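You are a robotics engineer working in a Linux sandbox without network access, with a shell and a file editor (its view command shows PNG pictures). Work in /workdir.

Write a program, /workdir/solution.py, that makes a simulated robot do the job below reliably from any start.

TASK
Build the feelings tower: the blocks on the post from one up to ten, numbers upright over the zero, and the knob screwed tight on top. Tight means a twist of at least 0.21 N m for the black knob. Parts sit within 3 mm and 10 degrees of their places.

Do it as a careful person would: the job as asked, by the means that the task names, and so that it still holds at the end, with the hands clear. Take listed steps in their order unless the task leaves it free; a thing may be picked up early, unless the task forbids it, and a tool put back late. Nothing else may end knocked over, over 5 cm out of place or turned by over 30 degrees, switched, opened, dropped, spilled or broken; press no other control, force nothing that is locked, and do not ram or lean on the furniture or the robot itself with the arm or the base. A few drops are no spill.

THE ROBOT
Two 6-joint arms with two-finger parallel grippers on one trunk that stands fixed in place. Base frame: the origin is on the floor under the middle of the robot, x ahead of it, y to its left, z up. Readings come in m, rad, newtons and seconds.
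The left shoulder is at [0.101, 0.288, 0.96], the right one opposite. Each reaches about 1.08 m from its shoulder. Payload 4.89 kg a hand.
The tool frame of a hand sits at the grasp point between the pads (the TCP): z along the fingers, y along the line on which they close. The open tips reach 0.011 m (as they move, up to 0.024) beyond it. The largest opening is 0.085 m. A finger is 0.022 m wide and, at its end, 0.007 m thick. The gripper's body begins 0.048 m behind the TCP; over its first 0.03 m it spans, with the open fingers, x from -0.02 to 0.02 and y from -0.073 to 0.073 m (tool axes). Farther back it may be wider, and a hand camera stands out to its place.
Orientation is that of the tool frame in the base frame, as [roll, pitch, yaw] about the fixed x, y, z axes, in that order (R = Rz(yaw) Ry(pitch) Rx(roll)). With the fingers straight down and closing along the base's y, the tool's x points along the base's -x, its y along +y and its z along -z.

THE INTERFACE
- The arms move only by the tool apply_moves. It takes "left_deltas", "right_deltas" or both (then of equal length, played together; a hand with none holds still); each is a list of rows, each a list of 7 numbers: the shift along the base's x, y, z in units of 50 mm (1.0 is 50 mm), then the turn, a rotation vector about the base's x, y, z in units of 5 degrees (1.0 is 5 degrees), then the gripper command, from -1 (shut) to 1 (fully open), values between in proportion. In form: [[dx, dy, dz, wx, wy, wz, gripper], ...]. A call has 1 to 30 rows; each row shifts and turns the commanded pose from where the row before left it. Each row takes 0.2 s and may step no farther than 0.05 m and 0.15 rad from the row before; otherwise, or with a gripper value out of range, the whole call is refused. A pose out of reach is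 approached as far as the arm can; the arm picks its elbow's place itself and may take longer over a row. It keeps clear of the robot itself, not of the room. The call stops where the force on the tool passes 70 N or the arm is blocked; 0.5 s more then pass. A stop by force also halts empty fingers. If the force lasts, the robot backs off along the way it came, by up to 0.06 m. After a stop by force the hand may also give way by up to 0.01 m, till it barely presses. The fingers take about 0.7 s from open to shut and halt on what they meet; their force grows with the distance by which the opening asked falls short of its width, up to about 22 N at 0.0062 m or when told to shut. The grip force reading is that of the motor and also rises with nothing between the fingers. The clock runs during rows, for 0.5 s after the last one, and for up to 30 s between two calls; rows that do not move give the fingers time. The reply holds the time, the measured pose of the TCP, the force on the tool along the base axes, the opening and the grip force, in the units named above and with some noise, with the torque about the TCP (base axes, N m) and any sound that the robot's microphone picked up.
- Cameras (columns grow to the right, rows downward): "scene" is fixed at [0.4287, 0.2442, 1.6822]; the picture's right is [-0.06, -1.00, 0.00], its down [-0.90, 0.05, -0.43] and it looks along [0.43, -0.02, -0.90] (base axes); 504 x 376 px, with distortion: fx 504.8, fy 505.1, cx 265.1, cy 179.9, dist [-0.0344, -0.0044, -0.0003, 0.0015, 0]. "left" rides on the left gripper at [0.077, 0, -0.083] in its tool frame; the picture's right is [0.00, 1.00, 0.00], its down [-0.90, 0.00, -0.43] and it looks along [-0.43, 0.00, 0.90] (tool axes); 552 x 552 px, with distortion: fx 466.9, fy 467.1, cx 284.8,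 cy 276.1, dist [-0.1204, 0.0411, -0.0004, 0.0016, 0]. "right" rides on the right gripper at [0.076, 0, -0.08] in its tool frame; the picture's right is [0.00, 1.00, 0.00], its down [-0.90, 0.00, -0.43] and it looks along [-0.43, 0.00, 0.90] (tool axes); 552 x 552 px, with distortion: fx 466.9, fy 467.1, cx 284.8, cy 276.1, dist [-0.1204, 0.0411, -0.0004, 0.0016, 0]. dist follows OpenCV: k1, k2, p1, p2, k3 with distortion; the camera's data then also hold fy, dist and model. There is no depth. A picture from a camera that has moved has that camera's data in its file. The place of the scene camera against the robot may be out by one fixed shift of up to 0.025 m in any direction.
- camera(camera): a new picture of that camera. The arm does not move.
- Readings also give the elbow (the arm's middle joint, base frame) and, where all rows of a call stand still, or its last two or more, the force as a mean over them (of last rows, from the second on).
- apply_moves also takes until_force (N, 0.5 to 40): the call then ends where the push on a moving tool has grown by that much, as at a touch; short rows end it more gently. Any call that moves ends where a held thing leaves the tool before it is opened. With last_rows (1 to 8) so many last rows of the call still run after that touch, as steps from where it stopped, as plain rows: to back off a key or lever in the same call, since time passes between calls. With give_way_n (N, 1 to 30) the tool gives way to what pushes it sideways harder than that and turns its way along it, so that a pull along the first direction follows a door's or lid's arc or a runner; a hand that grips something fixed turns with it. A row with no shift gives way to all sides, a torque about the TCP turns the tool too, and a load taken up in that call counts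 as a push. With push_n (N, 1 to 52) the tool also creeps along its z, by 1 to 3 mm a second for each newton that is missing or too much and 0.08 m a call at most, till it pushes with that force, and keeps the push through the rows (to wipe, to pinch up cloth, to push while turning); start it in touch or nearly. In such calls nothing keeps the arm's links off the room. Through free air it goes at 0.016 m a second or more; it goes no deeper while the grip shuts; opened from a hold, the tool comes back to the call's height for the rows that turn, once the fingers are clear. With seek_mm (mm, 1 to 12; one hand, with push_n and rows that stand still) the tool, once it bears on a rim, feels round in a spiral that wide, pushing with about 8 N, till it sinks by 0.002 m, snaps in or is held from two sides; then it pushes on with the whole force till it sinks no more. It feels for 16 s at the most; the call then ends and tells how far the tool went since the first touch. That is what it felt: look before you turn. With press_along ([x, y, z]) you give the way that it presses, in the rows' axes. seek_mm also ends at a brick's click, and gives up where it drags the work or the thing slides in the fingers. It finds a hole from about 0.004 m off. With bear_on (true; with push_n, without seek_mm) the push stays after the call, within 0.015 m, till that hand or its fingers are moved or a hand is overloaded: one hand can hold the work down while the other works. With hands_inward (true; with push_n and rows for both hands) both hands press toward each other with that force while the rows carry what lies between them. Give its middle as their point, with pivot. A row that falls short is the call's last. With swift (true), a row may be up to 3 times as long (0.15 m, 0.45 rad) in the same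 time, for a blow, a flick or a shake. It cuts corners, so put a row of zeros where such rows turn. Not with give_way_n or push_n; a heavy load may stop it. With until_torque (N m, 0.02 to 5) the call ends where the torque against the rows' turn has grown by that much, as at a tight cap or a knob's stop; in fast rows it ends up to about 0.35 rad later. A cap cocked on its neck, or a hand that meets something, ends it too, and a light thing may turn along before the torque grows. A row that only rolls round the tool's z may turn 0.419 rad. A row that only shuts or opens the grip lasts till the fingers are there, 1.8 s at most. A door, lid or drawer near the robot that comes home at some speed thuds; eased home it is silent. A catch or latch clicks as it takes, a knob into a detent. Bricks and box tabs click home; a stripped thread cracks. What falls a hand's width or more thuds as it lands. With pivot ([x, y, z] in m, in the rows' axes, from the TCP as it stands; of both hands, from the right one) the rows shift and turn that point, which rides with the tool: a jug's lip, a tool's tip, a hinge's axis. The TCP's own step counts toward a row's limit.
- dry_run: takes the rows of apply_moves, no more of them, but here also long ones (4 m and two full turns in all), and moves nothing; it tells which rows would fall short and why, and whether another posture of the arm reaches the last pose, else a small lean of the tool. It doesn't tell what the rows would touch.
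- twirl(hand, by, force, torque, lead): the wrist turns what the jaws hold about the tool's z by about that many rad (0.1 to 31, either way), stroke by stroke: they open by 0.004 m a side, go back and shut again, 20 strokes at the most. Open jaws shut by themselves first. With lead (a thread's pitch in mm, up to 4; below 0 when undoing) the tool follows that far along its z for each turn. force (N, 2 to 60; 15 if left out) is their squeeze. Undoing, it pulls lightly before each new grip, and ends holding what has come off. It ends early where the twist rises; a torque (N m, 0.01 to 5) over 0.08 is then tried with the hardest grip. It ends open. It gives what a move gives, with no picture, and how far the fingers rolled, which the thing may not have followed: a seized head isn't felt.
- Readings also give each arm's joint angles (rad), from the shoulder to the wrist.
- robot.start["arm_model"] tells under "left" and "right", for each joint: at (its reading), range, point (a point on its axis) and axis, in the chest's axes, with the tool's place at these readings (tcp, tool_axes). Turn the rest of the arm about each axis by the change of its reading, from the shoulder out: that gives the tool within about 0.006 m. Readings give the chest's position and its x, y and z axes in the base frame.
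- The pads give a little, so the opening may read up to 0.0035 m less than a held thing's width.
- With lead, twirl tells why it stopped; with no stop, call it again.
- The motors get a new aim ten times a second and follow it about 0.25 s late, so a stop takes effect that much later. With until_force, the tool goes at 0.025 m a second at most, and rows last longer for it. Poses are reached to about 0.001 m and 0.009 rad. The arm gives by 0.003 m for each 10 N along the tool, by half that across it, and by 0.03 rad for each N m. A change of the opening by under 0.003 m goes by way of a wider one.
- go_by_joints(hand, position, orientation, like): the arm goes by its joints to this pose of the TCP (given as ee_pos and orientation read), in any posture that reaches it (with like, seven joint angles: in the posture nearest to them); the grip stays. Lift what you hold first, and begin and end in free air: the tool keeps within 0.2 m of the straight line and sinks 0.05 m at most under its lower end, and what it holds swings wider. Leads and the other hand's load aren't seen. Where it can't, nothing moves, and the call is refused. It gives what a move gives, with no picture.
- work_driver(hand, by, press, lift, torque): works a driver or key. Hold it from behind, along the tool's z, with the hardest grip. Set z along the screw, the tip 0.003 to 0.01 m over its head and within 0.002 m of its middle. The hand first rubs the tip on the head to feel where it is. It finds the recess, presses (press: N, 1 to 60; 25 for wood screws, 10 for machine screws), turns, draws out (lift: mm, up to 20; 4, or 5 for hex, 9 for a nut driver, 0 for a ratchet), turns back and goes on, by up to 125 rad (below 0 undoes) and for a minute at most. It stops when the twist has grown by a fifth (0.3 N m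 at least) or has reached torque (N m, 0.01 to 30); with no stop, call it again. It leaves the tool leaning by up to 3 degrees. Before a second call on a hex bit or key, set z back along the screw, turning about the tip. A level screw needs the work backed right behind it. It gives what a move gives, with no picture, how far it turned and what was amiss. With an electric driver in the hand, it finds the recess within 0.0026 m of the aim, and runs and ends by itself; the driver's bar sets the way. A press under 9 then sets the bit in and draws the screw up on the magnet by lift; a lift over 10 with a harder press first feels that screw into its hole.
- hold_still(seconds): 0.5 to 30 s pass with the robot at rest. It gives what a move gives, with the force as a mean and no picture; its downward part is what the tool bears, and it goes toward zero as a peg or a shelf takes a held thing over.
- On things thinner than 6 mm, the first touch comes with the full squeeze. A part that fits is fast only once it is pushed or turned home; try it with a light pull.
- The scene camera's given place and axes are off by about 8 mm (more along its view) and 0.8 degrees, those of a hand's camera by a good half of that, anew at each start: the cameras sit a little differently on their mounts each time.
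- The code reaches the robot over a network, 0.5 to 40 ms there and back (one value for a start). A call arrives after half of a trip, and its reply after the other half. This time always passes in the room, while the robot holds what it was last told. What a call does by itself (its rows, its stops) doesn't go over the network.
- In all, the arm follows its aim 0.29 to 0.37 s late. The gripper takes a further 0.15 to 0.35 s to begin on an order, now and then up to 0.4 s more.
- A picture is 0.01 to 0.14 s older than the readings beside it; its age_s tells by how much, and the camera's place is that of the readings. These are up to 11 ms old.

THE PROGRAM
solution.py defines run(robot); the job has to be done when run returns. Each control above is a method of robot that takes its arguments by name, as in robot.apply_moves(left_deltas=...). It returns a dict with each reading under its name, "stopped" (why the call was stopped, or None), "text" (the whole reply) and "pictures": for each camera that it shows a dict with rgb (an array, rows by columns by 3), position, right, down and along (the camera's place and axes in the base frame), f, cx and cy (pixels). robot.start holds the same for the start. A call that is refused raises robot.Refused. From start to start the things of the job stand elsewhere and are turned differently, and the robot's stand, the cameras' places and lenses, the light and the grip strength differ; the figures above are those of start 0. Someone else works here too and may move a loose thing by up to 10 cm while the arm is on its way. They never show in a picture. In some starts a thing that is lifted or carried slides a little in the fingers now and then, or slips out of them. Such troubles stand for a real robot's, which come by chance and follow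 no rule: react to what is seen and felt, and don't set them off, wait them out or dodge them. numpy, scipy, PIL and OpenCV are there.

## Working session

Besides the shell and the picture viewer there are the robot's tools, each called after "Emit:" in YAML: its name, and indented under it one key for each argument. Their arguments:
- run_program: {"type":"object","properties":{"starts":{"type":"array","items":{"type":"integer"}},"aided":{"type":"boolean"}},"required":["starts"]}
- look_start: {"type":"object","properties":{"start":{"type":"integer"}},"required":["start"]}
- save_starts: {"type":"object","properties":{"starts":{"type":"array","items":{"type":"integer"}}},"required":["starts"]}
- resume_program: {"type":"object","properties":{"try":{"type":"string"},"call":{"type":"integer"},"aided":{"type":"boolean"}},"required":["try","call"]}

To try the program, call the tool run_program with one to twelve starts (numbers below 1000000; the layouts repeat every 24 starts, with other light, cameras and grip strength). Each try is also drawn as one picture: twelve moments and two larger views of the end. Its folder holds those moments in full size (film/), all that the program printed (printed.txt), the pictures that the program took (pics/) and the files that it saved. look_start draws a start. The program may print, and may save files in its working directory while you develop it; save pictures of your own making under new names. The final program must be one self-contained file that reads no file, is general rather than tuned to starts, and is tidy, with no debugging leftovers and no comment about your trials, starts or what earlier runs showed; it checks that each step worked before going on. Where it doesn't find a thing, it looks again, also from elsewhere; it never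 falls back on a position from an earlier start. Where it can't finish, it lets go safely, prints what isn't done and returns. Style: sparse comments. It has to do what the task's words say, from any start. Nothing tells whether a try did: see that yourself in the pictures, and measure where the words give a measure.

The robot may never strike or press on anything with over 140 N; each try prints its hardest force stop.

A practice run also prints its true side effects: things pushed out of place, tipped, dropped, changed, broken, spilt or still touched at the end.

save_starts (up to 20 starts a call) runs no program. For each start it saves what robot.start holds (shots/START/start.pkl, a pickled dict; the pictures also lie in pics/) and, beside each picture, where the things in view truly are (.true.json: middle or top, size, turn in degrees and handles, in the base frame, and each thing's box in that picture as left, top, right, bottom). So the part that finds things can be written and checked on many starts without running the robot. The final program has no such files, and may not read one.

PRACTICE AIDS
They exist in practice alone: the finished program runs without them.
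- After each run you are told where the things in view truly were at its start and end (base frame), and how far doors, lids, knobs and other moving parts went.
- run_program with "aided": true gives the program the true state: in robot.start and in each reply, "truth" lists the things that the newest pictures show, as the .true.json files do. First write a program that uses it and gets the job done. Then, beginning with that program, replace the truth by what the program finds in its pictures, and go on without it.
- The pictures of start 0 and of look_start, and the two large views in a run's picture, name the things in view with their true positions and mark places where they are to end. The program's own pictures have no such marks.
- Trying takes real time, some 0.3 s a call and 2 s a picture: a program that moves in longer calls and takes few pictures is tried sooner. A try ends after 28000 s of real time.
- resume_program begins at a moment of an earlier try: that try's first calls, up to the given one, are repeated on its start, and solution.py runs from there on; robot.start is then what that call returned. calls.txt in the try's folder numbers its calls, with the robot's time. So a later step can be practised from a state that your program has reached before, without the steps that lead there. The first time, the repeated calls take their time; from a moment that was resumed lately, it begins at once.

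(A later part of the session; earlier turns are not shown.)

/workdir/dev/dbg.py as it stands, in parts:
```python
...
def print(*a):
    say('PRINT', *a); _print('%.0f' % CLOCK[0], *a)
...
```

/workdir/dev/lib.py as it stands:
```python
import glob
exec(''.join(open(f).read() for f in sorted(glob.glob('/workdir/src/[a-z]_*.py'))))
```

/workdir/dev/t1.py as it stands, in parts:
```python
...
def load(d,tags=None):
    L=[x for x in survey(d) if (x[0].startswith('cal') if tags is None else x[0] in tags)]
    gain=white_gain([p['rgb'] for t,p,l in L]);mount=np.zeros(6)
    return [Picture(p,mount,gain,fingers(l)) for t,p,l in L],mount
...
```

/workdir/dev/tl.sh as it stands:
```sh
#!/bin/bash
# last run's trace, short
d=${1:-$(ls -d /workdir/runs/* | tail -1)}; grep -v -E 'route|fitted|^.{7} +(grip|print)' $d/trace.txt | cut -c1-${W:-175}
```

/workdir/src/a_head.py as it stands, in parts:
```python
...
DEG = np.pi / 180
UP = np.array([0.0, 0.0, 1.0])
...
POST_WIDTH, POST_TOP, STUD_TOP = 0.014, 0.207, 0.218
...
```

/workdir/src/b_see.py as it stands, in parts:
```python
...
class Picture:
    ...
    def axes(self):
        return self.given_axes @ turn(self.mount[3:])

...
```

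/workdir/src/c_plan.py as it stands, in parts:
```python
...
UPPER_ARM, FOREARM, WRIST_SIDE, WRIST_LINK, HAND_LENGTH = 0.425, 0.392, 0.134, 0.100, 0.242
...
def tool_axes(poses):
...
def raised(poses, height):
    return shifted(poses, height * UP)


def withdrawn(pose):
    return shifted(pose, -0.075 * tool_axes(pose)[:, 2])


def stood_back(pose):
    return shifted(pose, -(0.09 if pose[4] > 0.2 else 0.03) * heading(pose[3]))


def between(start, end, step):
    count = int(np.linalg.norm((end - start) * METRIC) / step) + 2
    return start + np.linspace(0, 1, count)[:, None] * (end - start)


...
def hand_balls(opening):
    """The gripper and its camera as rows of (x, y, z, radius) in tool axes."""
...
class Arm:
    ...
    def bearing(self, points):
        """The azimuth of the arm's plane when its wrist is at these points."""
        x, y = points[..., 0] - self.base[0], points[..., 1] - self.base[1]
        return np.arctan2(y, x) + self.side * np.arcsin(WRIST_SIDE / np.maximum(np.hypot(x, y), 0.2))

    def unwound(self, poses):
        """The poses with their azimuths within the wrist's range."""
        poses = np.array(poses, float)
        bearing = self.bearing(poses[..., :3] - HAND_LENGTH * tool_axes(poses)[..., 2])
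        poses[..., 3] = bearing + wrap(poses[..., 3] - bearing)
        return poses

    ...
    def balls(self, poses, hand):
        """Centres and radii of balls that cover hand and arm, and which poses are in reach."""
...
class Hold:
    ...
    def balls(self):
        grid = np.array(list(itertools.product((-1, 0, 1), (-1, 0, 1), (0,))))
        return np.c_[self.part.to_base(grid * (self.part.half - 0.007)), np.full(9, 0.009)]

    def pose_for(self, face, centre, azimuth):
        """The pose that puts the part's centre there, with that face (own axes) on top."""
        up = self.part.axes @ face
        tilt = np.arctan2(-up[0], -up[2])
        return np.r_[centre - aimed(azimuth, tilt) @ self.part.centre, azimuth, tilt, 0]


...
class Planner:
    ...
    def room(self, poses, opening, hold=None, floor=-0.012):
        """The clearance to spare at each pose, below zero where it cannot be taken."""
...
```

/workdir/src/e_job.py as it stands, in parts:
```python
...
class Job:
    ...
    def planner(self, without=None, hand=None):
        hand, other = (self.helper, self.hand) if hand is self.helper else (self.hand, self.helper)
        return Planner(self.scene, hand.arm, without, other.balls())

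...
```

```bash
cd /workdir && cat src/c_plan.py
```

```text
# ---------------------------------------------------------------- planning
# A pose is (x, y, z, azimuth, tilt, lean): the fingers tilt from straight down toward the
# azimuth, and without lean they close along a level line.

UPPER_ARM, FOREARM, WRIST_SIDE, WRIST_LINK, HAND_LENGTH = 0.425, 0.392, 0.134, 0.100, 0.242
STRETCH_LIMIT, ROLL_LIMIT = 0.812, 163 * DEG
CAMERA_PLACE, CAMERA_ALONG = np.array([0.077, 0, -0.083]), np.array([-0.43, 0, 0.9])
METRIC = np.array([1, 1, 1, 0.12, 0.25, 0.25])
MOUNTING_TILTS = np.array([38, 35, 43]) * DEG
OTHER_TILTS = np.array([0, 8, -8, 16, -16, 24, -24, 31, -31, 40, -40, 50, -50]) * DEG
AWKWARD_TILTS = np.r_[OTHER_TILTS, np.array([45, -56, -61]) * DEG]
WIDEST, FINGER_ROOM, LOOK_HEIGHT = 0.085, 0.016, 0.06


def tool_axes(poses):
    angles = np.asarray(poses)[..., 3:]
    (cos, level, even), (sin, tilt, lean) = np.moveaxis([np.cos(angles), np.sin(angles)], -1, 1)
    x = np.stack([-cos * level, -sin * level, -tilt], -1)
    y = np.stack([-sin, cos, 0 * cos], -1)
    z = np.stack([cos * tilt, sin * tilt, -level], -1)
    even, lean = even[..., None], lean[..., None]
    return np.stack([x, even * y + lean * z, even * z - lean * y], -1)


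def aimed(azimuth, tilt):
    return tool_axes([0, 0, 0, azimuth, tilt, 0])


def shifted(poses, shift):
    return poses + np.r_[shift, 0, 0, 0]


def raised(poses, height):
    return shifted(poses, height * UP)


def withdrawn(pose):
    return shifted(pose, -0.075 * tool_axes(pose)[:, 2])


def stood_back(pose):
    return shifted(pose, -(0.09 if pose[4] > 0.2 else 0.03) * heading(pose[3]))


def between(start, end, step):
    count = int(np.linalg.norm((end - start) * METRIC) / step) + 2
    return start + np.linspace(0, 1, count)[:, None] * (end - start)


def tip_reach(opening):
    """How far the fingertips stand beyond the TCP."""
    return np.sqrt(0.0572 ** 2 - (opening / 2 - 0.0049) ** 2) - 0.0325


def hand_balls(opening):
    """The gripper and its camera as rows of (x, y, z, radius) in tool axes."""
    tip, pad = tip_reach(opening), opening / 2
    knuckle = min(0.045 + 0.32 * pad, 0.055)
    half = [(x, pad + 0.004, tip - 0.004, 0.0045) for x in (-0.007, 0.007)]
    half += [(x, pad + 0.006, tip - back, 0.0075) for x in (-0.005, 0.005) for back in (0.014, 0.026)]
    half += [(0, pad + 0.007, tip - 0.04, 0.011), (0, pad + 0.017, tip - 0.05, 0.015),
             (0, (pad + 0.017 + knuckle) / 2, tip / 2 - 0.064, 0.016), (0, knuckle, -0.078, 0.016),
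             (0, 0.022, -0.07, 0.024), (0.079, 0.006, -0.092, 0.013), (0.085, 0.006, -0.104, 0.013),
             (-0.05, 0.008, -0.092, 0.009)]
    middle = [(0, 0, -0.07, 0.024), (0.055, 0, -0.105, 0.018), (-0.036, 0, -0.1, 0.023)]
    middle += [(0, 0, z, 0.041) for z in (-0.11, -0.135, -0.16, -0.19)]
    return np.vstack([half, np.array(half) * [1, -1, 1, 1], middle])


class Arm:
    def __init__(self, start, hand):
        self.side = 1 if hand == "left" else -1
        self.swell = 0.0
        self.base = (np.array(start["chest position"])
                     + np.array(start["arm_model"][hand]["point"][0]) @ np.array(start["chest axes"]))

    def bearing(self, points):
        """The azimuth of the arm's plane when its wrist is at these points."""
        x, y = points[..., 0] - self.base[0], points[..., 1] - self.base[1]
        return np.arctan2(y, x) + self.side * np.arcsin(WRIST_SIDE / np.maximum(np.hypot(x, y), 0.2))

    def unwound(self, poses):
        """The poses with their azimuths within the wrist's range."""
        poses = np.array(poses, float)
        bearing = self.bearing(poses[..., :3] - HAND_LENGTH * tool_axes(poses)[..., 2])
        poses[..., 3] = bearing + wrap(poses[..., 3] - bearing)
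        return poses

    def pose_of(self, position, axes):
        angles = [np.arctan2(-axes[..., 1, 0], -axes[..., 0, 0]), np.arcsin(-axes[..., 2, 0]),
                  np.arctan2(-axes[..., 2, 1], -axes[..., 2, 2])]
        return self.unwound(np.concatenate([position, np.stack(angles, -1)], -1))

    def balls(self, poses, hand):
        """Centres and radii of balls that cover hand and arm, and which poses are in reach."""
        axes = tool_axes(poses)
        along = axes[..., 2]
        wrist = poses[:, :3] - HAND_LENGTH * along
        bearing = self.bearing(wrist)
        ahead = np.stack([np.cos(bearing), np.sin(bearing), 0 * bearing], 1)
        left = np.cross(UP, ahead)
        link = np.cross(along, left)
        link /= np.linalg.norm(link, axis=1, keepdims=True)
        knee, out = wrist - WRIST_LINK * link, self.side * left
        end = knee + WRIST_SIDE * out
        far, high = ((end - self.base) * ahead).sum(1), end[:, 2] - self.base[2]
        stretch = np.hypot(far, high)
        bend = (UPPER_ARM ** 2 + stretch ** 2 - FOREARM ** 2) / (2 * UPPER_ARM * stretch)
        slope = np.arctan2(high, far) + np.arccos(np.clip(bend, -1, 1))
        elbow = self.base + UPPER_ARM * (np.cos(slope)[:, None] * ahead + np.sin(slope)[:, None] * UP)
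        caps = [wrist - 0.02 * along, knee - 0.02 * link, end + 0.02 * out]
        joints = [wrist + 0.01 * along, *(knee + k * link for k in (0.005, 0.035, 0.065)),
                  *(end - k * out for k in (0.106, 0.076, 0.046))]
        forearm = [end + k * (elbow - end) - 0.007 * out for k in (0, 0.1, 0.2, 0.3, 0.4, 0.52, 0.66, 0.82, 1)]
        centres = np.hstack([poses[:, None, :3] + hand[:, :3] @ axes.transpose(0, 2, 1),
                             np.stack(caps + joints + forearm, 1)])
        radii = np.r_[hand[:, 3], np.repeat([0.049, 0.043, 0.064], [len(caps), len(joints), len(forearm)]) + self.swell]
        reached = ((stretch < STRETCH_LIMIT) & (far > 0.2) & (along[:, 2] < -0.4)
                   & (np.abs(poses[:, 3] - bearing) < ROLL_LIMIT))
        return centres, radii, reached


class Hold:
    """Where a part sits in the hand once the pads have squared it up."""

    def __init__(self, part, position, axes):
        self.part = part.at((part.centre - position) @ axes, axes.T @ part.axes)
        self.width, square = 2 * KNOB_RADIUS, 1.0
        if part.is_block:
            index = np.abs(self.part.axes[1]).argmax()
            across = self.part.axes[:, index] * np.sign(self.part.axes[1, index])
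            self.part.axes = Rotation.align_vectors([[0, 1, 0]], [across])[0].as_matrix() @ self.part.axes
            self.width, square = 2 * part.half[index], min(across[1], 1.0)
        self.span = (self.width + 0.022 * np.sqrt(1 - square ** 2)) / square
        self.opening = min(self.span + FINGER_ROOM, WIDEST)

    def placed(self, pose):
        axes = tool_axes(pose)
        return self.part.at(pose[:3] + axes @ self.part.centre, axes @ self.part.axes)

    def balls(self):
        grid = np.array(list(itertools.product((-1, 0, 1), (-1, 0, 1), (0,))))
        return np.c_[self.part.to_base(grid * (self.part.half - 0.007)), np.full(9, 0.009)]

    def pose_for(self, face, centre, azimuth):
        """The pose that puts the part's centre there, with that face (own axes) on top."""
        up = self.part.axes @ face
        tilt = np.arctan2(-up[0], -up[2])
        return np.r_[centre - aimed(azimuth, tilt) @ self.part.centre, azimuth, tilt, 0]


class Scene:
    """What is known of the table."""

    def __init__(self):
        self.table = 0.73
        self.loose = {}
        self.stacked = 0
        self.unseen = []
        self.stand = self.speaker = self.sheet = self.wall = None

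    def seat(self, name):
        """The part at its place in the tower."""
        height = STUD_TOP if name == "knob" else BASE_TOP + BLOCK_HEIGHT * (name - 0.5)
        return Part(name).at([*self.stand.centre[:2], self.table + height], self.stand.axes)

    def post(self):
        centre = [*self.stand.centre[:2], self.table + (BASE_TOP + STUD_TOP) / 2]
        return Box(centre, self.stand.axes, (POST_WIDTH, POST_WIDTH, STUD_TOP - BASE_TOP))

    def tower(self):
        return [self.post(), *map(self.seat, range(1, self.stacked + 1))] if self.stand else []

    def perches(self, name):
        """Where a part may stay that was let go over the post: at its seat or caught on top."""
        if name == "stand":
            return []
        seat = self.seat(name)
        height = POST_TOP + seat.half[2] if seat.is_block else STUD_TOP + THREAD_TRAVEL
        return [seat, seat.at([*seat.centre[:2], self.table + height])]

    def free_corner(self):
        """The least x and y over which a part is carried: well on the table and off the sound desk."""
        return np.array([0.66, self.speaker.centre[1] + 0.1])

    def has_place_for(self, part):
        """Whether the part can be where it seems to be."""
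        solid = [self.sheet, self.speaker] + [self.stand, *self.tower()[1:]] * (part.name != "stand")
        return (part.centre[0] > 0.59 and part.centre[1] < self.wall
                and part.centre[2] - part.rise() > self.table - 0.003
                and all(box.distance(part.centre) > part.half.min() - 0.003 for box in solid if box))

    def things(self, with_tower=True):
        """Everything that can hide a part."""
        return [box for box in (*self.loose.values(), self.stand, self.speaker, *self.tower() * with_tower) if box]

    def obstacles(self, without=None):
        """Pairs of a box and the distance to keep from it."""
        def upright(x, y, height):
            return Box([np.mean(x), np.mean(y), self.table], np.eye(3), (np.ptp(x), np.ptp(y), 2 * height))

        pairs = [(part, 0.003) for name, part in self.loose.items() if name != without]
        pairs += [(box, 0.0 if i else 0.004) for i, box in enumerate(self.tower())]
        pairs += [(self.stand, 0.001), (self.sheet, 0.006), *((box, 0.0) for box in self.unseen)]
        if self.wall:
            door_handle = Box([0.425, self.wall, 1.01], np.eye(3), (0.19, 0.084, 0.15))
            pairs += [(upright((-1, 2), (self.wall + 0.005, 2), 2), 0.012), (door_handle, 0.008)]
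        if self.speaker:
            # The sound desk: speaker, decks and speaker in a row, their card behind, the plugs in front.
            x, y, _ = self.speaker.centre
            pairs += [(self.speaker, 0.005), (upright((x - 0.035, x + 0.055), (-1, y - 0.05), 0.08), 0.01),
                      (upright((x - 0.035, x + 0.055), (-1, y - 0.4), SPEAKER_SIZE[2]), 0.005),
                      (leaning_card([x + 0.133, y - 0.3, self.table], 0), 0.006),
                      (upright((x - 0.22, x), (-1, y - 0.058), 0.016), 0.003)]
            pairs += [(upright((row - 0.009, row + 0.009), (-1, y + 0.017), 0.016), 0.003)
                      for row in (x - 0.177, x - 0.109)]
        return [pair for pair in pairs if pair[0]]

    def grid(self, xs, right, left, step):
        """Points of the table from right of the speaker's middle to left short of the wall."""
        ys = np.arange(self.speaker.centre[1] + right, self.wall - left, step)
        return np.array(list(itertools.product(np.arange(*xs, step), ys, [self.table + 0.01])))


class Planner:
    """Plans for one arm in the scene as it is now, leaving out the part that is being handled."""

    def __init__(self, scene, arm, without=None, other_arm=None):
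        self.scene, self.arm, self.other_arm = scene, arm, other_arm
        boxes, self.margins = zip(*scene.obstacles(without))
        self.halves = np.array([box.half for box in boxes])
        self.turns = np.hstack([box.axes for box in boxes])
        self.middles = np.array([box.centre @ box.axes for box in boxes])

    def distance(self, points):
        """From each point to the nearest obstacle, less its margin."""
        over = np.abs((points @ self.turns).reshape(points.shape[:-1] + (-1, 3)) - self.middles) - self.halves
        outside = np.maximum(over, 0)
        apart = np.sqrt((outside * outside).sum(-1)) + np.minimum(over.max(-1), 0)
        return (apart - self.margins).min(-1)

    def room(self, poses, opening, hold=None, floor=-0.012):
        """The clearance to spare at each pose, below zero where it cannot be taken."""
        hand = hand_balls(opening)
        if hold:
            hand = np.vstack([hand, hold.balls()])
        centres, radii, reached = self.arm.balls(np.atleast_2d(poses), hand)
        room = np.full(len(reached), -1.0)
        for done in range(0, reached.sum(), 60):
            i = np.flatnonzero(reached)[done:done + 60]
            height = centres[i, :, 2] - self.scene.table
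            apart = np.minimum(self.distance(centres[i]), height - np.where(radii > 0.01, max(floor, 0.004), floor))
            if self.other_arm:
                to_arm = cdist(centres[i].reshape(-1, 3), self.other_arm[0]) - self.other_arm[1] - 0.015
                apart = np.minimum(apart, to_arm.min(1).reshape(apart.shape))
            room[i] = (apart - radii).min(1)
        return room

    def column_room(self, poses, opening, height=LOOK_HEIGHT):
        """The clearance on the way down to each pose from that height above it."""
        columns = np.concatenate([raised(poses, h) for h in np.linspace(0, height, 4)])
        return self.room(columns, opening).reshape(4, -1).min(0)

    def route(self, start, goal, opening, hold=None):
        """Corners of a short free path, or None."""
        ends = np.array([start, goal])
        tight = self.room(ends, opening, hold, 0.012) - 0.001
        if tight[1] < -0.5:
            return None
        tight = tight.clip(min=-0.02)

        def free(poses):
            apart = np.linalg.norm((poses[:, None] - ends) * METRIC, axis=2)
            wanted = np.maximum((tight + slope * apart).min(1), np.minimum(0.3 * apart.min(1) - 0.02, 0))
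            wanted = wanted.clip(max=0.025 if slope > 0.1 else 0.012)
            return (self.room(poses, opening, hold, 0.012) > wanted) | (apart[:, 0] < 0.015)

        for slope, count in ((0.2, 80), (0.05, 200), (0.0, 400)):
            if free(between(start, goal, 0.012)).all():
                return [goal]
            nodes = self._waypoints(start, goal, count)
            if hold:
                nodes[:, :2] = nodes[:, :2].clip(min=np.minimum(ends[:, :2].min(0), self.scene.free_corner()))
            nodes = np.vstack([ends, nodes[free(nodes)]])
            apart = cdist(nodes * METRIC, nodes * METRIC)
            queue, paths = [(0.0, 0.0, 0, 0)], {}
            for _ in range(6 * count):
                if not queue:
                    break
                _, length, node, parent = heapq.heappop(queue)
                if node in paths or (node and not free(between(nodes[parent], nodes[node], 0.012)).all()):
                    continue
                paths[node] = paths[parent] + [nodes[node]] if node else []
                if node == 1:
                    return paths[node]
                for other in np.r_[1, np.argsort(apart[node] + 0.6 * apart[1])[:25]]:
                    so_far = length + apart[node, other] + 0.02
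                    heapq.heappush(queue, (so_far + 1.3 * apart[other, 1], so_far, other, node))
        return None

    def _waypoints(self, start, goal, count):
        top = self.scene.table + STUD_TOP + 0.06
        near = [raised(shifted(end, -back * tool_axes(end)[:, 2]), lift) for end in (start, goal)
                for back in (0, 0.05, 0.1) for lift in (0.01, 0.06, max(top - end[2], 0.03))]
        loose = start + RANDOM.uniform(size=(count, 6)) * (goal - start)
        loose += RANDOM.normal(size=(count, 6)) * [0.06, 0.06, 0, 0.4, 0.2, 0]
        loose[:, 2] = RANDOM.uniform(min(start[2], goal[2]), max(start[2], goal[2], top) + 0.05, count)
        return np.vstack([near, loose])

    def view(self, start, points, weights, opening, hold=None, earlier=()):
        """A free pose from which the camera sees most of the points, or None."""
        count = 500
        targets = points[RANDOM.choice(len(points), count, p=weights / weights.sum())]
        poses = np.zeros((count, 6))
        poses[:, 3] = self.arm.bearing(targets) + RANDOM.uniform(-150, 150, count) * DEG
        poses[:, 4] = RANDOM.uniform(-35, 30, count) * DEG
        axes = tool_axes(poses)
        ray = CAMERA_ALONG + RANDOM.uniform([-0.1, -0.25, 0], [0.3, 0.25, 0], (count, 3))
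        sight = CAMERA_PLACE + ray * RANDOM.uniform(0.2, 0.4, (count, 1))
        poses[:, :3] = targets - np.einsum("nij,nj->ni", axes, sight)
        free = self.room(poses, opening, hold, 0.03) > 0.02
        if hold:
            free &= (poses[:, :2] > self.scene.free_corner()).all(1)
        tall = [box for box in (self.scene.speaker, self.scene.sheet, *self.scene.tower()) if box]
        best = (0.0, None)
        for pose, turned in list(zip(poses[free], axes[free]))[:120]:
            eye = pose[:3] + turned @ CAMERA_PLACE
            local = (points - eye) @ turned
            depth = local @ CAMERA_ALONG
            down = local @ np.cross(CAMERA_ALONG, [0, 1, 0])
            seen = ((np.abs(local[:, 1]) < 0.46 * depth) & (down > -0.46 * depth)
                    & (down < (0.0 if hold else 0.15) * depth) & (depth < 0.45))
            for box in tall:
                seen[seen] = ~box.hides(eye, points[seen], 0.006)
            value = weights @ seen / weights.sum() * (1 - 0.4 * np.linalg.norm((pose - start) * METRIC))
            value *= min([1.0] + [0.3 + 6 * np.linalg.norm(eye - other) for other in earlier])
            best = max(best, (value, pose), key=first)
        return best[1]

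    def closing_lines(self, part):
        """The lines along which the fingers can close squarely on the part."""
        if part.is_block:
            lines = [axis for axis in part.axes.T if abs(axis[2]) < 0.65]
        elif abs(part.axes[2, 2]) > 0.9:
            lines = [heading(self.arm.bearing(part.centre) + angle) for angle in np.arange(0, 180, 15) * DEG]
        else:
            lines = [unit(np.cross(UP, part.axes[:, 2]))]
        return [sign * line for line in lines for sign in (1, -1)]

    def grasp_poses(self, part, line, tilts, slides):
        """Poses that close along the line, the fingertips at the part's centre or deeper where there is room."""
        level = unit(np.cross(line, UP))
        down = np.cross(line, level)
        along = np.cos(tilts)[:, None] * down + np.sin(tilts)[:, None] * level
        axes = np.stack([np.cross(line, along), np.broadcast_to(line, along.shape), along], -1)
        hold = Hold(part, part.centre, axes[0])
        spare = part.rise() - 0.002 - np.abs(axes[:, 2, :2]) @ [0.011, hold.opening / 2 + 0.007]
        deepest = 0.0 if part.axes[2, 2] < 0.9 else 0.008 if part.is_block else 0.0055
        depth = np.minimum(spare / -along[:, 2], deepest) - tip_reach(min(hold.width, WIDEST))
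        poses = self.arm.pose_of(part.centre + depth[:, None] * along, axes)
        return np.concatenate([shifted(poses, slide * level) for slide in slides]), hold

    def grasps(self, part, tilts, skews=(0.0,), slides=(0.0,)):
        """Free grasps of a lying part as (pose, hold), the easiest first."""
        found = []
        for line, skew in itertools.product(self.closing_lines(part), skews):
            poses, hold = self.grasp_poses(part, yawed(skew) @ line, np.array(tilts), slides)
            if hold.span < WIDEST - 0.008:
                rooms = self.column_room(poses, hold.opening)
                ease = (np.abs(poses[:, 3] - self.arm.bearing(part.centre)) + 3 * np.abs(poses[:, 4] - tilts[0])
                        + 5 * abs(skew) + 100 * np.abs(slides).repeat(len(tilts)))
                found += zip((rooms.clip(max=0.012) - 0.002 * ease)[rooms > 0], poses[rooms > 0])
        found.sort(key=first, reverse=True)
        return [(pose, Hold(part, pose[:3], tool_axes(pose))) for _, pose in found[:40]]

    def mounting(self, hold):
        """The poses that seat the held part in the tower and that hold it over the post, or None."""
        seat = self.scene.seat(hold.part.name)
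        if abs(hold.part.axes[1, 2]) > 0.3:
            return None
        closing = seat.axes @ hold.part.axes[1]
        azimuth = np.arctan2(-closing[0], closing[1]) if seat.is_block else self.arm.bearing(seat.centre)
        pose = self.arm.unwound(hold.pose_for(UP, seat.centre, azimuth))
        if not (25 * DEG < pose[4] < 55 * DEG if seat.is_block else abs(pose[4]) < 3 * DEG):
            return None
        hover = raised(pose, self.scene.table + STUD_TOP + 0.008 + seat.half[2] - seat.centre[2])
        poses = [between(stood_back(hover), hover, 0.03)]
        if seat.is_block:
            poses += [between(pose, hover, 0.03), between(pose, withdrawn(pose), 0.03)]
        return (pose, hover) if self.room(np.vstack(poses), hold.opening).min() > -0.001 else None

    def direct_grasp(self, part):
        """The best grasp with which the part can go straight into the tower, or None."""
        if part.axes[2, 2] < 0.9:
            return None
        grasps = self.grasps(part, MOUNTING_TILTS if part.is_block else [0.0])
        return next((grasp for grasp in grasps if self.mounting(grasp[1])), None)

    def best_grasp(self, part):
        """A grasp that leads to the tower, at once or by way of laying the part down anew."""
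        direct = self.direct_grasp(part)
        if direct:
            return direct
        grasps = self.grasps(part, OTHER_TILTS)
        if not grasps and part.is_block:
            grasps = self.grasps(part, AWKWARD_TILTS, np.arange(-21, 22, 7) * DEG, (0.0, -0.008, 0.008))
        if part.axes[2, 2] > 0.9:
            grasps = grasps[:8]
        plan = grasps and self.laying([hold for _, hold in grasps], part.centre)
        return grasps[plan[0]] if plan else None

    def spots(self, part, near):
        """Places on the table where the part can lie in any turn, the nearest first."""
        spots = self.scene.grid((0.67, 0.92), 0.1, 0.09, 0.02)
        room = self.distance(spots) - np.linalg.norm(part.half)
        cost = np.linalg.norm(spots[:, :2] - near[:2], axis=1) - 2 * np.minimum(room, 0.035)
        chosen = []
        for i in np.argsort(cost):
            if room[i] > 0.008 and all(np.linalg.norm(spots[i] - other) > 0.045 for other in chosen):
                chosen.append(spots[i])
        return chosen

    def laying(self, holds, near):
        """(Index of a hold, pose) that lays the part down a step nearer to the tower, or None.

        Best is face up and ready for a direct grasp; next, on its side with its face to the arm."""
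        part, middle, ready = holds[0].part, np.array([0.7, self.scene.stand.centre[1]]), {}
        for aim, spots in (("ready", self.spots(part, near)[:16]), ("facing", self.spots(part, middle)[:8]),
                           ("any", self.spots(part, middle))):
            for spot, (index, hold) in itertools.product(spots, enumerate(holds)):
                for pose in self._laying_poses(hold, spot, aim):
                    laid = hold.placed(pose)
                    key = (*spot, round(laid.yaw / DEG) * part.is_block)
                    if aim == "ready" and key not in ready:
                        ready[key] = self.direct_grasp(laid)
                    if (aim == "any" or aim == "ready" and ready[key]
                            or aim == "facing" and laid.axes[:, 2] @ heading(self.arm.bearing(spot)) < -0.9):
                        return index, pose
        return None

    def _laying_poses(self, hold, spot, aim):
        across = hold.part.axes[1]
        side = np.cross(np.eye(3)[np.abs(across).argmax()] if hold.part.is_block else across, UP)
        sides = [sign * side / np.linalg.norm(side) for sign in (1, -1)] if abs(across[2]) < 0.3 else []
        if aim == "any" and not sides:
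            sides = [sign * axis for axis in np.eye(3)[:2] for sign in (1, -1)]
        upright = -hold.part.axes[2, 2] > np.cos(54 * DEG)
        faces = {"ready": [UP], "facing": [] if upright else sides, "any": [UP, *sides, -UP]}[aim]
        for face in faces:
            up = hold.part.axes @ face
            if abs(up[1]) < 0.3 and -up[2] > np.cos(64 * DEG):
                centre = np.r_[spot[:2], self.scene.table + (hold.part.shape @ face).max()]
                offsets = sorted(np.arange(-160, 161, 20) * DEG, key=abs)
                poses = self.arm.unwound([hold.pose_for(face, centre, self.arm.bearing(spot) + k) for k in offsets])
                yield from poses[self.column_room(poses, hold.opening) > 0.004]

    def shifts(self, part):
        """Straight moves that take a cornered part to where it can be grasped, the best first."""
        options = []
        for length, angle in itertools.product((0.04, 0.06, 0.08, 0.1, 0.13), np.arange(0, 360, 15) * DEG):
            shift = length * heading(angle)
            moved = part.at(part.centre + shift)
            swept = np.array([part.to_base(part.shape) + k * shift for k in (0.1, 0.4, 0.7, 1)])
            gaps = self.distance(swept)
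            if moved.centre[0] > 0.66 and gaps.min() > min(gaps[0].min(), 0.004) - 0.001:
                turned = [moved.at(moved.centre, yawed(a * DEG) @ part.axes) for a in (-15, 0, 15)]
                ways = [len(self.grasps(other, OTHER_TILTS)) for other in turned]
                options += [(min(*ways, 3) + 0.1 * min(sum(ways), 12) - 15 * length, shift)] * any(ways)
        return [shift for _, shift in sorted(options, key=first, reverse=True)]

    def stroke(self, part, shift, on_top):
        """(Room, start, end) of the roomiest stroke with which the shut fingers shift the part.

        They push it from behind, or draw it by its top."""
        way = unit(shift)
        corners = np.array([(x, y, tip_reach(0)) for x in (-0.009, 0.009) for y in (-0.004, 0.004)])
        behind = part.centre - ((part.shape @ part.axes.T @ way).max() + 0.016) * way
        middle = part.centre + (part.rise() - 0.002) * UP if on_top else behind + (0.007 - part.rise()) * UP
        limits = np.array([160 * DEG, 62 * DEG, (10 if on_top else 50) * DEG, 0.009, 0.009])
        with_part = self if on_top else Planner(self.scene, self.arm, None, self.other_arm)
        stroke = shift if on_top else shift + 0.008 * way
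        tries = RANDOM.uniform(-1, 1, (2500, 5))
        for spread in (0.2, 0.15, 0.1, 0.07, 0.05, 0.03, 0):
            values = tries * limits
            poses = np.c_[middle + values[:, 3:] @ [way, np.cross(UP, way)], values[:, :3]]
            poses[:, 3] += self.arm.bearing(part.centre)
            tips = corners @ tool_axes(poses).transpose(0, 2, 1)
            poses[:, :3] -= tips[np.arange(len(tips)), tips[..., 2].argmin(1)]
            room = with_part.room(poses, 0.0)
            order = np.argsort(-room)[:200]
            for move in (0.025 * UP, stroke / 2, stroke, stroke + 0.025 * UP):
                room[order] = np.minimum(room[order], self.room(shifted(poses[order], move), 0.0))
            value = room.clip(max=0.008) - 0.0006 * np.abs(tries[:, 1:]).sum(1)
            order = order[np.argsort(-value[order])[:20]]
            near = tries[order].repeat(12, 0) + RANDOM.normal(0, spread, (240, 5)) * [0.4, 1, 1, 3, 3]
            tries = np.vstack([tries[order], near.clip(-1, 1)])
        return room[order[0]], poses[order[0]], shifted(poses[order[0]], stroke)
```

```bash
cd /workdir && dev/tl.sh runs/020_start32 | awk '$1>606' | grep -E 'inspect|lay_down|PRINT' | head -40; cat dev/rp.py | head -60; cat dev/state.py
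```

```text
 606.5  inspect -> True hold[-1.4, -0.1, 22.7] 9[910.8, 362.0, 799.9] yaw -175 up 1.00 share 0.92 
 612.5  inspect -> True hold[-0.3, -0.4, 24.1] 9[801.2, 125.9, 964.2] yaw -88 up 1.00 share 0.73 
 612.5  > lay_down
 633.1  inspect -> True hold[-1.2, 0.1, 23.6] 9[910.7, 364.3, 797.1] yaw -175 up 1.00 share 0.93 
 638.5  inspect -> True hold[0.7, -0.0, 25.0] 9[803.6, 121.2, 963.9] yaw -87 up 1.00 share 0.74 
 638.5  > lay_down
 658.1  inspect -> True hold[-0.0, -0.3, 23.5] 9[910.5, 362.0, 796.8] yaw -174 up 1.00 share 0.90 
 658.1  > lay_down
 673.4  inspect -> True hold[-0.3, -0.1, 21.7] 9[909.0, 362.4, 801.4] yaw -175 up 1.00 share 0.89 
 678.1  inspect -> True hold[0.8, 0.0, 23.2] 9[801.6, 124.8, 962.3] yaw -88 up 1.00 share 0.75 
 678.1  > lay_down
 696.7  inspect -> True hold[-0.7, -0.3, 24.0] 9[912.1, 362.8, 798.1] yaw -175 up 1.00 share 0.92 
 702.0  inspect -> True hold[0.8, 0.2, 25.6] 9[802.1, 123.2, 964.3] yaw -88 up 1.00 share 0.74 
 702.0  > lay_down
 720.4  inspect -> True hold[-0.2, -0.3, 23.1] 9[909.4, 363.6, 797.6] yaw -175 up 1.00 share 0.92 
 725.8  inspect -> True hold[0.8, -0.2, 24.5] 9[800.2, 124.3, 963.7] yaw -87 up 1.00 share 0.74 
 725.8  > lay_down
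 744.7  inspect -> True hold[-0.6, -0.2, 24.3] 9[910.2, 363.9, 798.5] yaw -174 up 1.00 share 0.90 
 744.7  > lay_down
 757.9  inspect -> True hold[-1.6, -0.2, 22.8] 9[910.7, 363.1, 800.7] yaw -175 up 1.00 share 0.90 
 763.8  inspect -> True hold[-0.3, 0.1, 24.6] 9[801.7, 125.1, 962.3] yaw -87 up 1.00 share 0.71 
 763.8  > lay_down
 782.2  inspect -> True hold[-1.3, -0.1, 23.5] 9[908.6, 363.2, 799.1] yaw -175 up 1.00 share 0.89 
 782.2  > lay_down
 795.5  inspect -> True hold[-1.6, -0.2, 24.1] 9[912.7, 362.4, 798.2] yaw -175 up 1.00 share 0.92 
 795.5  > lay_down
 809.3  inspect -> True hold[0.4, -0.2, 24.7] 9[909.5, 363.1, 799.4] yaw -174 up 1.00 share 0.94 
 809.3  > lay_down
 823.1  inspect -> True hold[-0.1, -0.2, 24.3] 9[910.4, 362.6, 798.1] yaw -175 up 1.00 share 0.88 
 823.1  > lay_down
 837.5  inspect -> True hold[-0.1, -0.2, 22.2] 9[910.7, 363.2, 800.5] yaw -175 up 1.00 share 0.94 
 842.1  inspect -> True hold[1.0, -0.2, 23.8] 9[801.5, 122.9, 963.0] yaw -87 up 1.00 share 0.72 
 842.1  > lay_down
 860.8  inspect -> True hold[0.5, -0.0, 24.9] 9[911.0, 363.5, 795.2] yaw -175 up 1.00 share 0.91 
 860.8  > lay_down
 874.8  inspect -> True hold[-0.4, -0.0, 22.8] 9[907.5, 361.6, 799.7] yaw -175 up 1.00 share 0.92 
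 879.8  inspect -> True hold[0.8, -0.0, 24.1] 9[802.5, 127.1, 963.4] yaw -88 up 1.00 share 0.74 
 879.8  > lay_down
 898.7  inspect -> True hold[-0.4, -0.3, 23.3] 9[910.1, 361.1, 798.8] yaw -174 up 1.00 share 0.88 
 904.3  inspect -> True hold[1.1, -0.0, 24.8] 9[800.2, 122.3, 963.8] yaw -88 up 1.00 share 0.73 
"""replay helpers: pictures of a run"""
import sys;sys.path.insert(0,'/workdir/dev')
from lib import *; import pickle,os,json
def log_of(d): return pickle.load(open(d+'/log.pkl','rb'))
def files_of(d,L,cam='left'):
    """call number -> picture file"""
    fs=sorted(glob.glob(d+'/pics/*_%s.json'%cam));out={};j=0
    for i,(m,k,o) in enumerate(L):
        p=(o.get('pictures') or {}).get(cam)
        if p:
            for jj in range(j,len(fs)):
                if np.allclose(json.load(open(fs[jj]))['position'],p['position'],atol=2e-4):
                    out[i]=fs[jj][:-4]+'png';j=jj+1;break
    return out
def data_of(L,F,i,cam='left'):
    p=dict(L[i][2]['pictures'][cam]);p['rgb']=cv2.imread(F[i])[...,::-1].copy();p['number']=i;return p
class Replay:
    """answers the program's calls from a log, as long as the methods agree"""
    class Refused(Exception): pass
    class End(Exception): pass
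    def __init__(s,d,upto=None):
        s.L=log_of(d);s.F=files_of(d,s.L);s.i=0;s.start=s.L[0][2];s.upto=upto or len(s.L)-1
    def __getattr__(s,name):
        def call(**k):
            s.i+=1
            if s.i>s.upto or s.L[s.i][0]!=name: raise Replay.End((s.i,name))
            o=dict(s.L[s.i][2])
            if name=='camera': o['pictures']={'left':data_of(s.L,s.F,s.i)}
            return o
        return call
"""state.py RUN CALL: replays the run's own program up to CALL and stores the job's state for a resume"""
import sys,pickle,types
sys.path.insert(0,'/workdir/dev')
from rp import Replay
d,n=sys.argv[1],int(sys.argv[2])
m=types.ModuleType('old');sys.modules['old']=m
src=open(d+'/solution.py').read();exec(src[:src.index('# ---- development wrapper')],m.__dict__)
r=Replay(d,n);job=m.Job(r)
try:
    job.survey()
    for name in (*m.BLOCKS,'knob'): job.add(name)
except Replay.End as e: print('end',e)
job.robot=job.hand.robot=job.helper.robot=None
seen=set()
for ps in job.pictures.values():
    for p in ps: p.map=p.map_key=None
for _,ss in job.tracks.values():
    for s in ss: s.picture.map=s.picture.map_key=None
pickle.dump(job,open('/workdir/dev/state_%s_%d.pkl'%(d.split('/')[-1],n),'wb'))
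print(job.scene.stacked,job.hand.hold and job.hand.hold.part.centre,job.hand.pose,list(job.scene.loose),job.doubted)
```

```bash
cd /workdir && export OMP_NUM_THREADS=1 && time python dev/state.py runs/020_start32 324 && cat dev/lib.py | head -40
```

```text
Trying again: block 2 lies otherwise than thought
end (325, 'apply_moves')
8 [ 6.84623816e-04 -6.11805770e-05  2.40048113e-02] [0.8022     0.1103     0.9803     1.62059265 0.674      0.00559265] [10, 'knob'] set()
import glob
exec(''.join(open(f).read() for f in sorted(glob.glob('/workdir/src/[a-z]_*.py'))))
real	0m41.293s
user	0m40.003s
sys	0m1.183s
```

View /workdir/runs/020_start32/film.png

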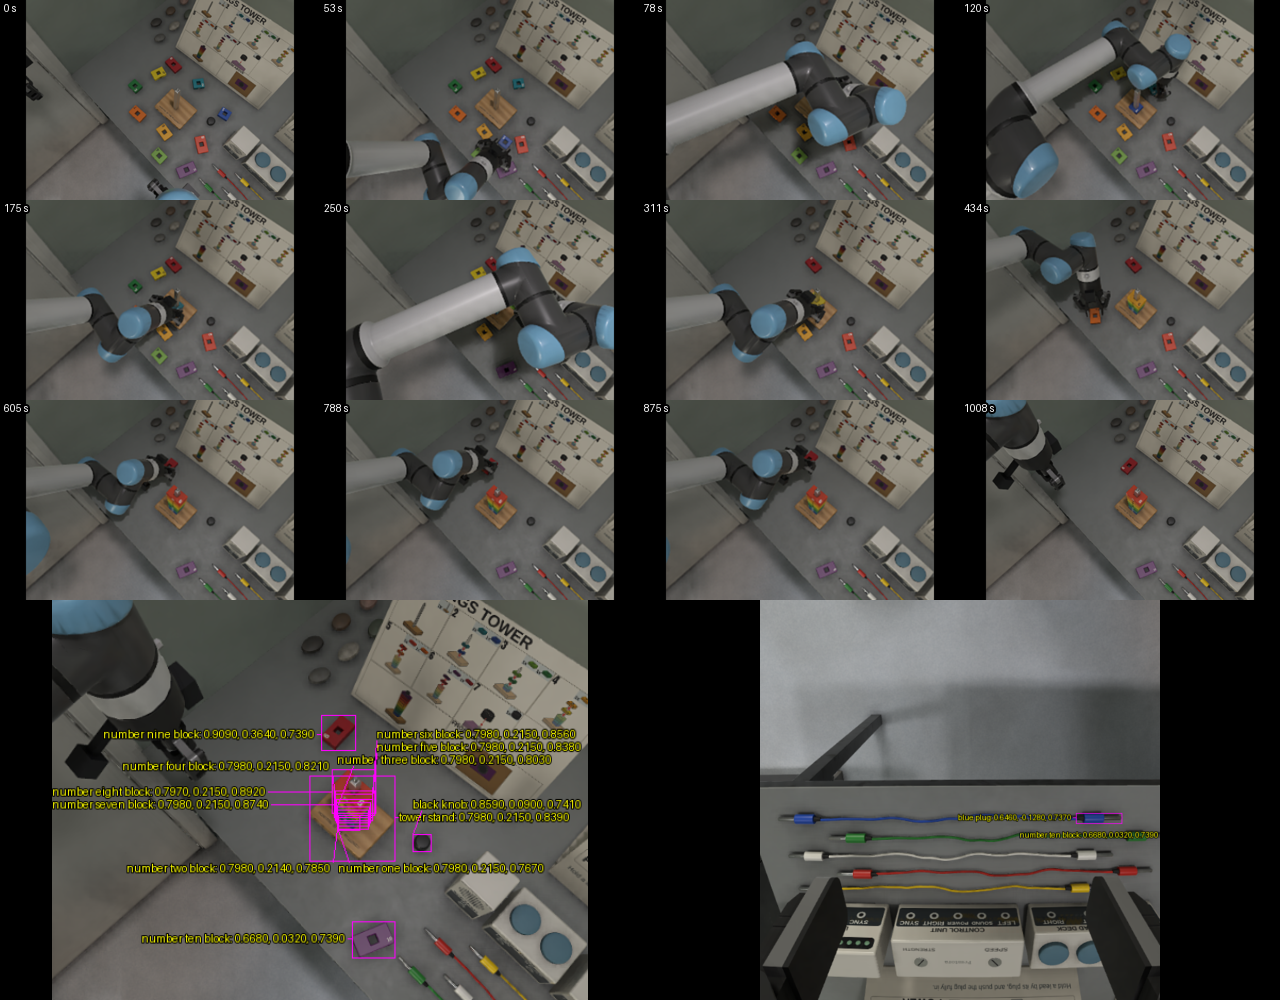

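```bash
cd /workdir && cat > /tmp/m1.py <<'E'
import sys,pickle;sys.path.insert(0,'/workdir/dev')
from lib import *
import lib
class Loader(pickle.Unpickler):
    def find_class(self, module, name):
        return getattr(lib,name) if module == 'old' else super().find_class(module, name)
job=Loader(open('/workdir/dev/state_020_start32_324.pkl','rb')).load()
hand=job.hand; hold=hand.hold; pl=job.planner(); sc=job.scene
print('swell',hand.arm.swell, sc.speaker.centre, sc.stand.centre)
seat=sc.seat(9)
closing = seat.axes @ hold.part.axes[1]
az=np.arctan2(-closing[0], closing[1])
pose=pl.arm.unwound(hold.pose_for(UP,seat.centre,az)); print(pose[:3],pose[3:]/DEG)
for t in (30,33,35,38,39,40,42,45,48):
    p=pose.copy(); p[4]=t*DEG
    hover = raised(p, sc.table + STUD_TOP + 0.008 + seat.half[2] - seat.centre[2])
    out=[]
    for ps in (between(stood_back(hover), hover, 0.03), between(p, hover, 0.03), between(p, withdrawn(p), 0.03)):
        out.append((pl.room(ps,hold.opening)*1e3).round(1).tolist())
    c,r,ok=pl.arm.balls(stood_back(hover)[None],hand_balls(hold.opening))
    w=stood_back(hover)[:3]-HAND_LENGTH*tool_axes(hover)[:,2]
    print(t,out, ((p[3]-pl.arm.bearing(w))/DEG).round(1))
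E
python /tmp/m1.py
```

```text
swell 0.0 [ 0.8575    -0.0365     0.7926848] [0.79779255 0.21467759 0.74799249]
[0.79840715 0.19898264 0.92965823] [92.4656976  42.48171102  0.        ]
30 [[82.7, 55.9, 33.7, 21.9], [10.8, 15.0, 21.9], [10.8, 16.4, 25.4, 45.0]] 113.6
33 [[82.4, 55.8, 33.8, 21.8], [10.9, 15.1, 21.8], [10.9, 16.6, 26.1, 45.9]] 114.2
35 [[82.3, 55.7, 33.9, 21.8], [11.0, 15.1, 21.8], [11.0, 16.7, 26.7, 46.5]] 114.6
38 [[82.1, 55.6, 34.2, 21.8], [11.1, 15.2, 21.8], [11.1, 16.9, 27.5, 47.5]] 115.2
39 [[-1000.0, 55.6, 34.3, 21.8], [11.2, 15.2, 21.8], [11.2, 17.0, 27.7, 47.8]] 115.4
40 [[-1000.0, 55.6, 34.4, 21.8], [11.2, 15.3, 21.8], [11.2, 17.1, 28.0, 48.1]] 115.6
42 [[-1000.0, 55.6, 34.6, 21.8], [11.3, 15.3, 21.8], [11.3, 17.2, 28.6, 48.7]] 116.0
45 [[-1000.0, 55.7, 34.9, 22.0], [11.5, 15.5, 22.0], [11.5, 17.4, 29.4, 49.7]] 116.6
48 [[-1000.0, 55.8, 35.3, 22.1], [11.8, 15.5, 22.1], [11.8, 17.6, 30.2, 50.7]] 117.1
```

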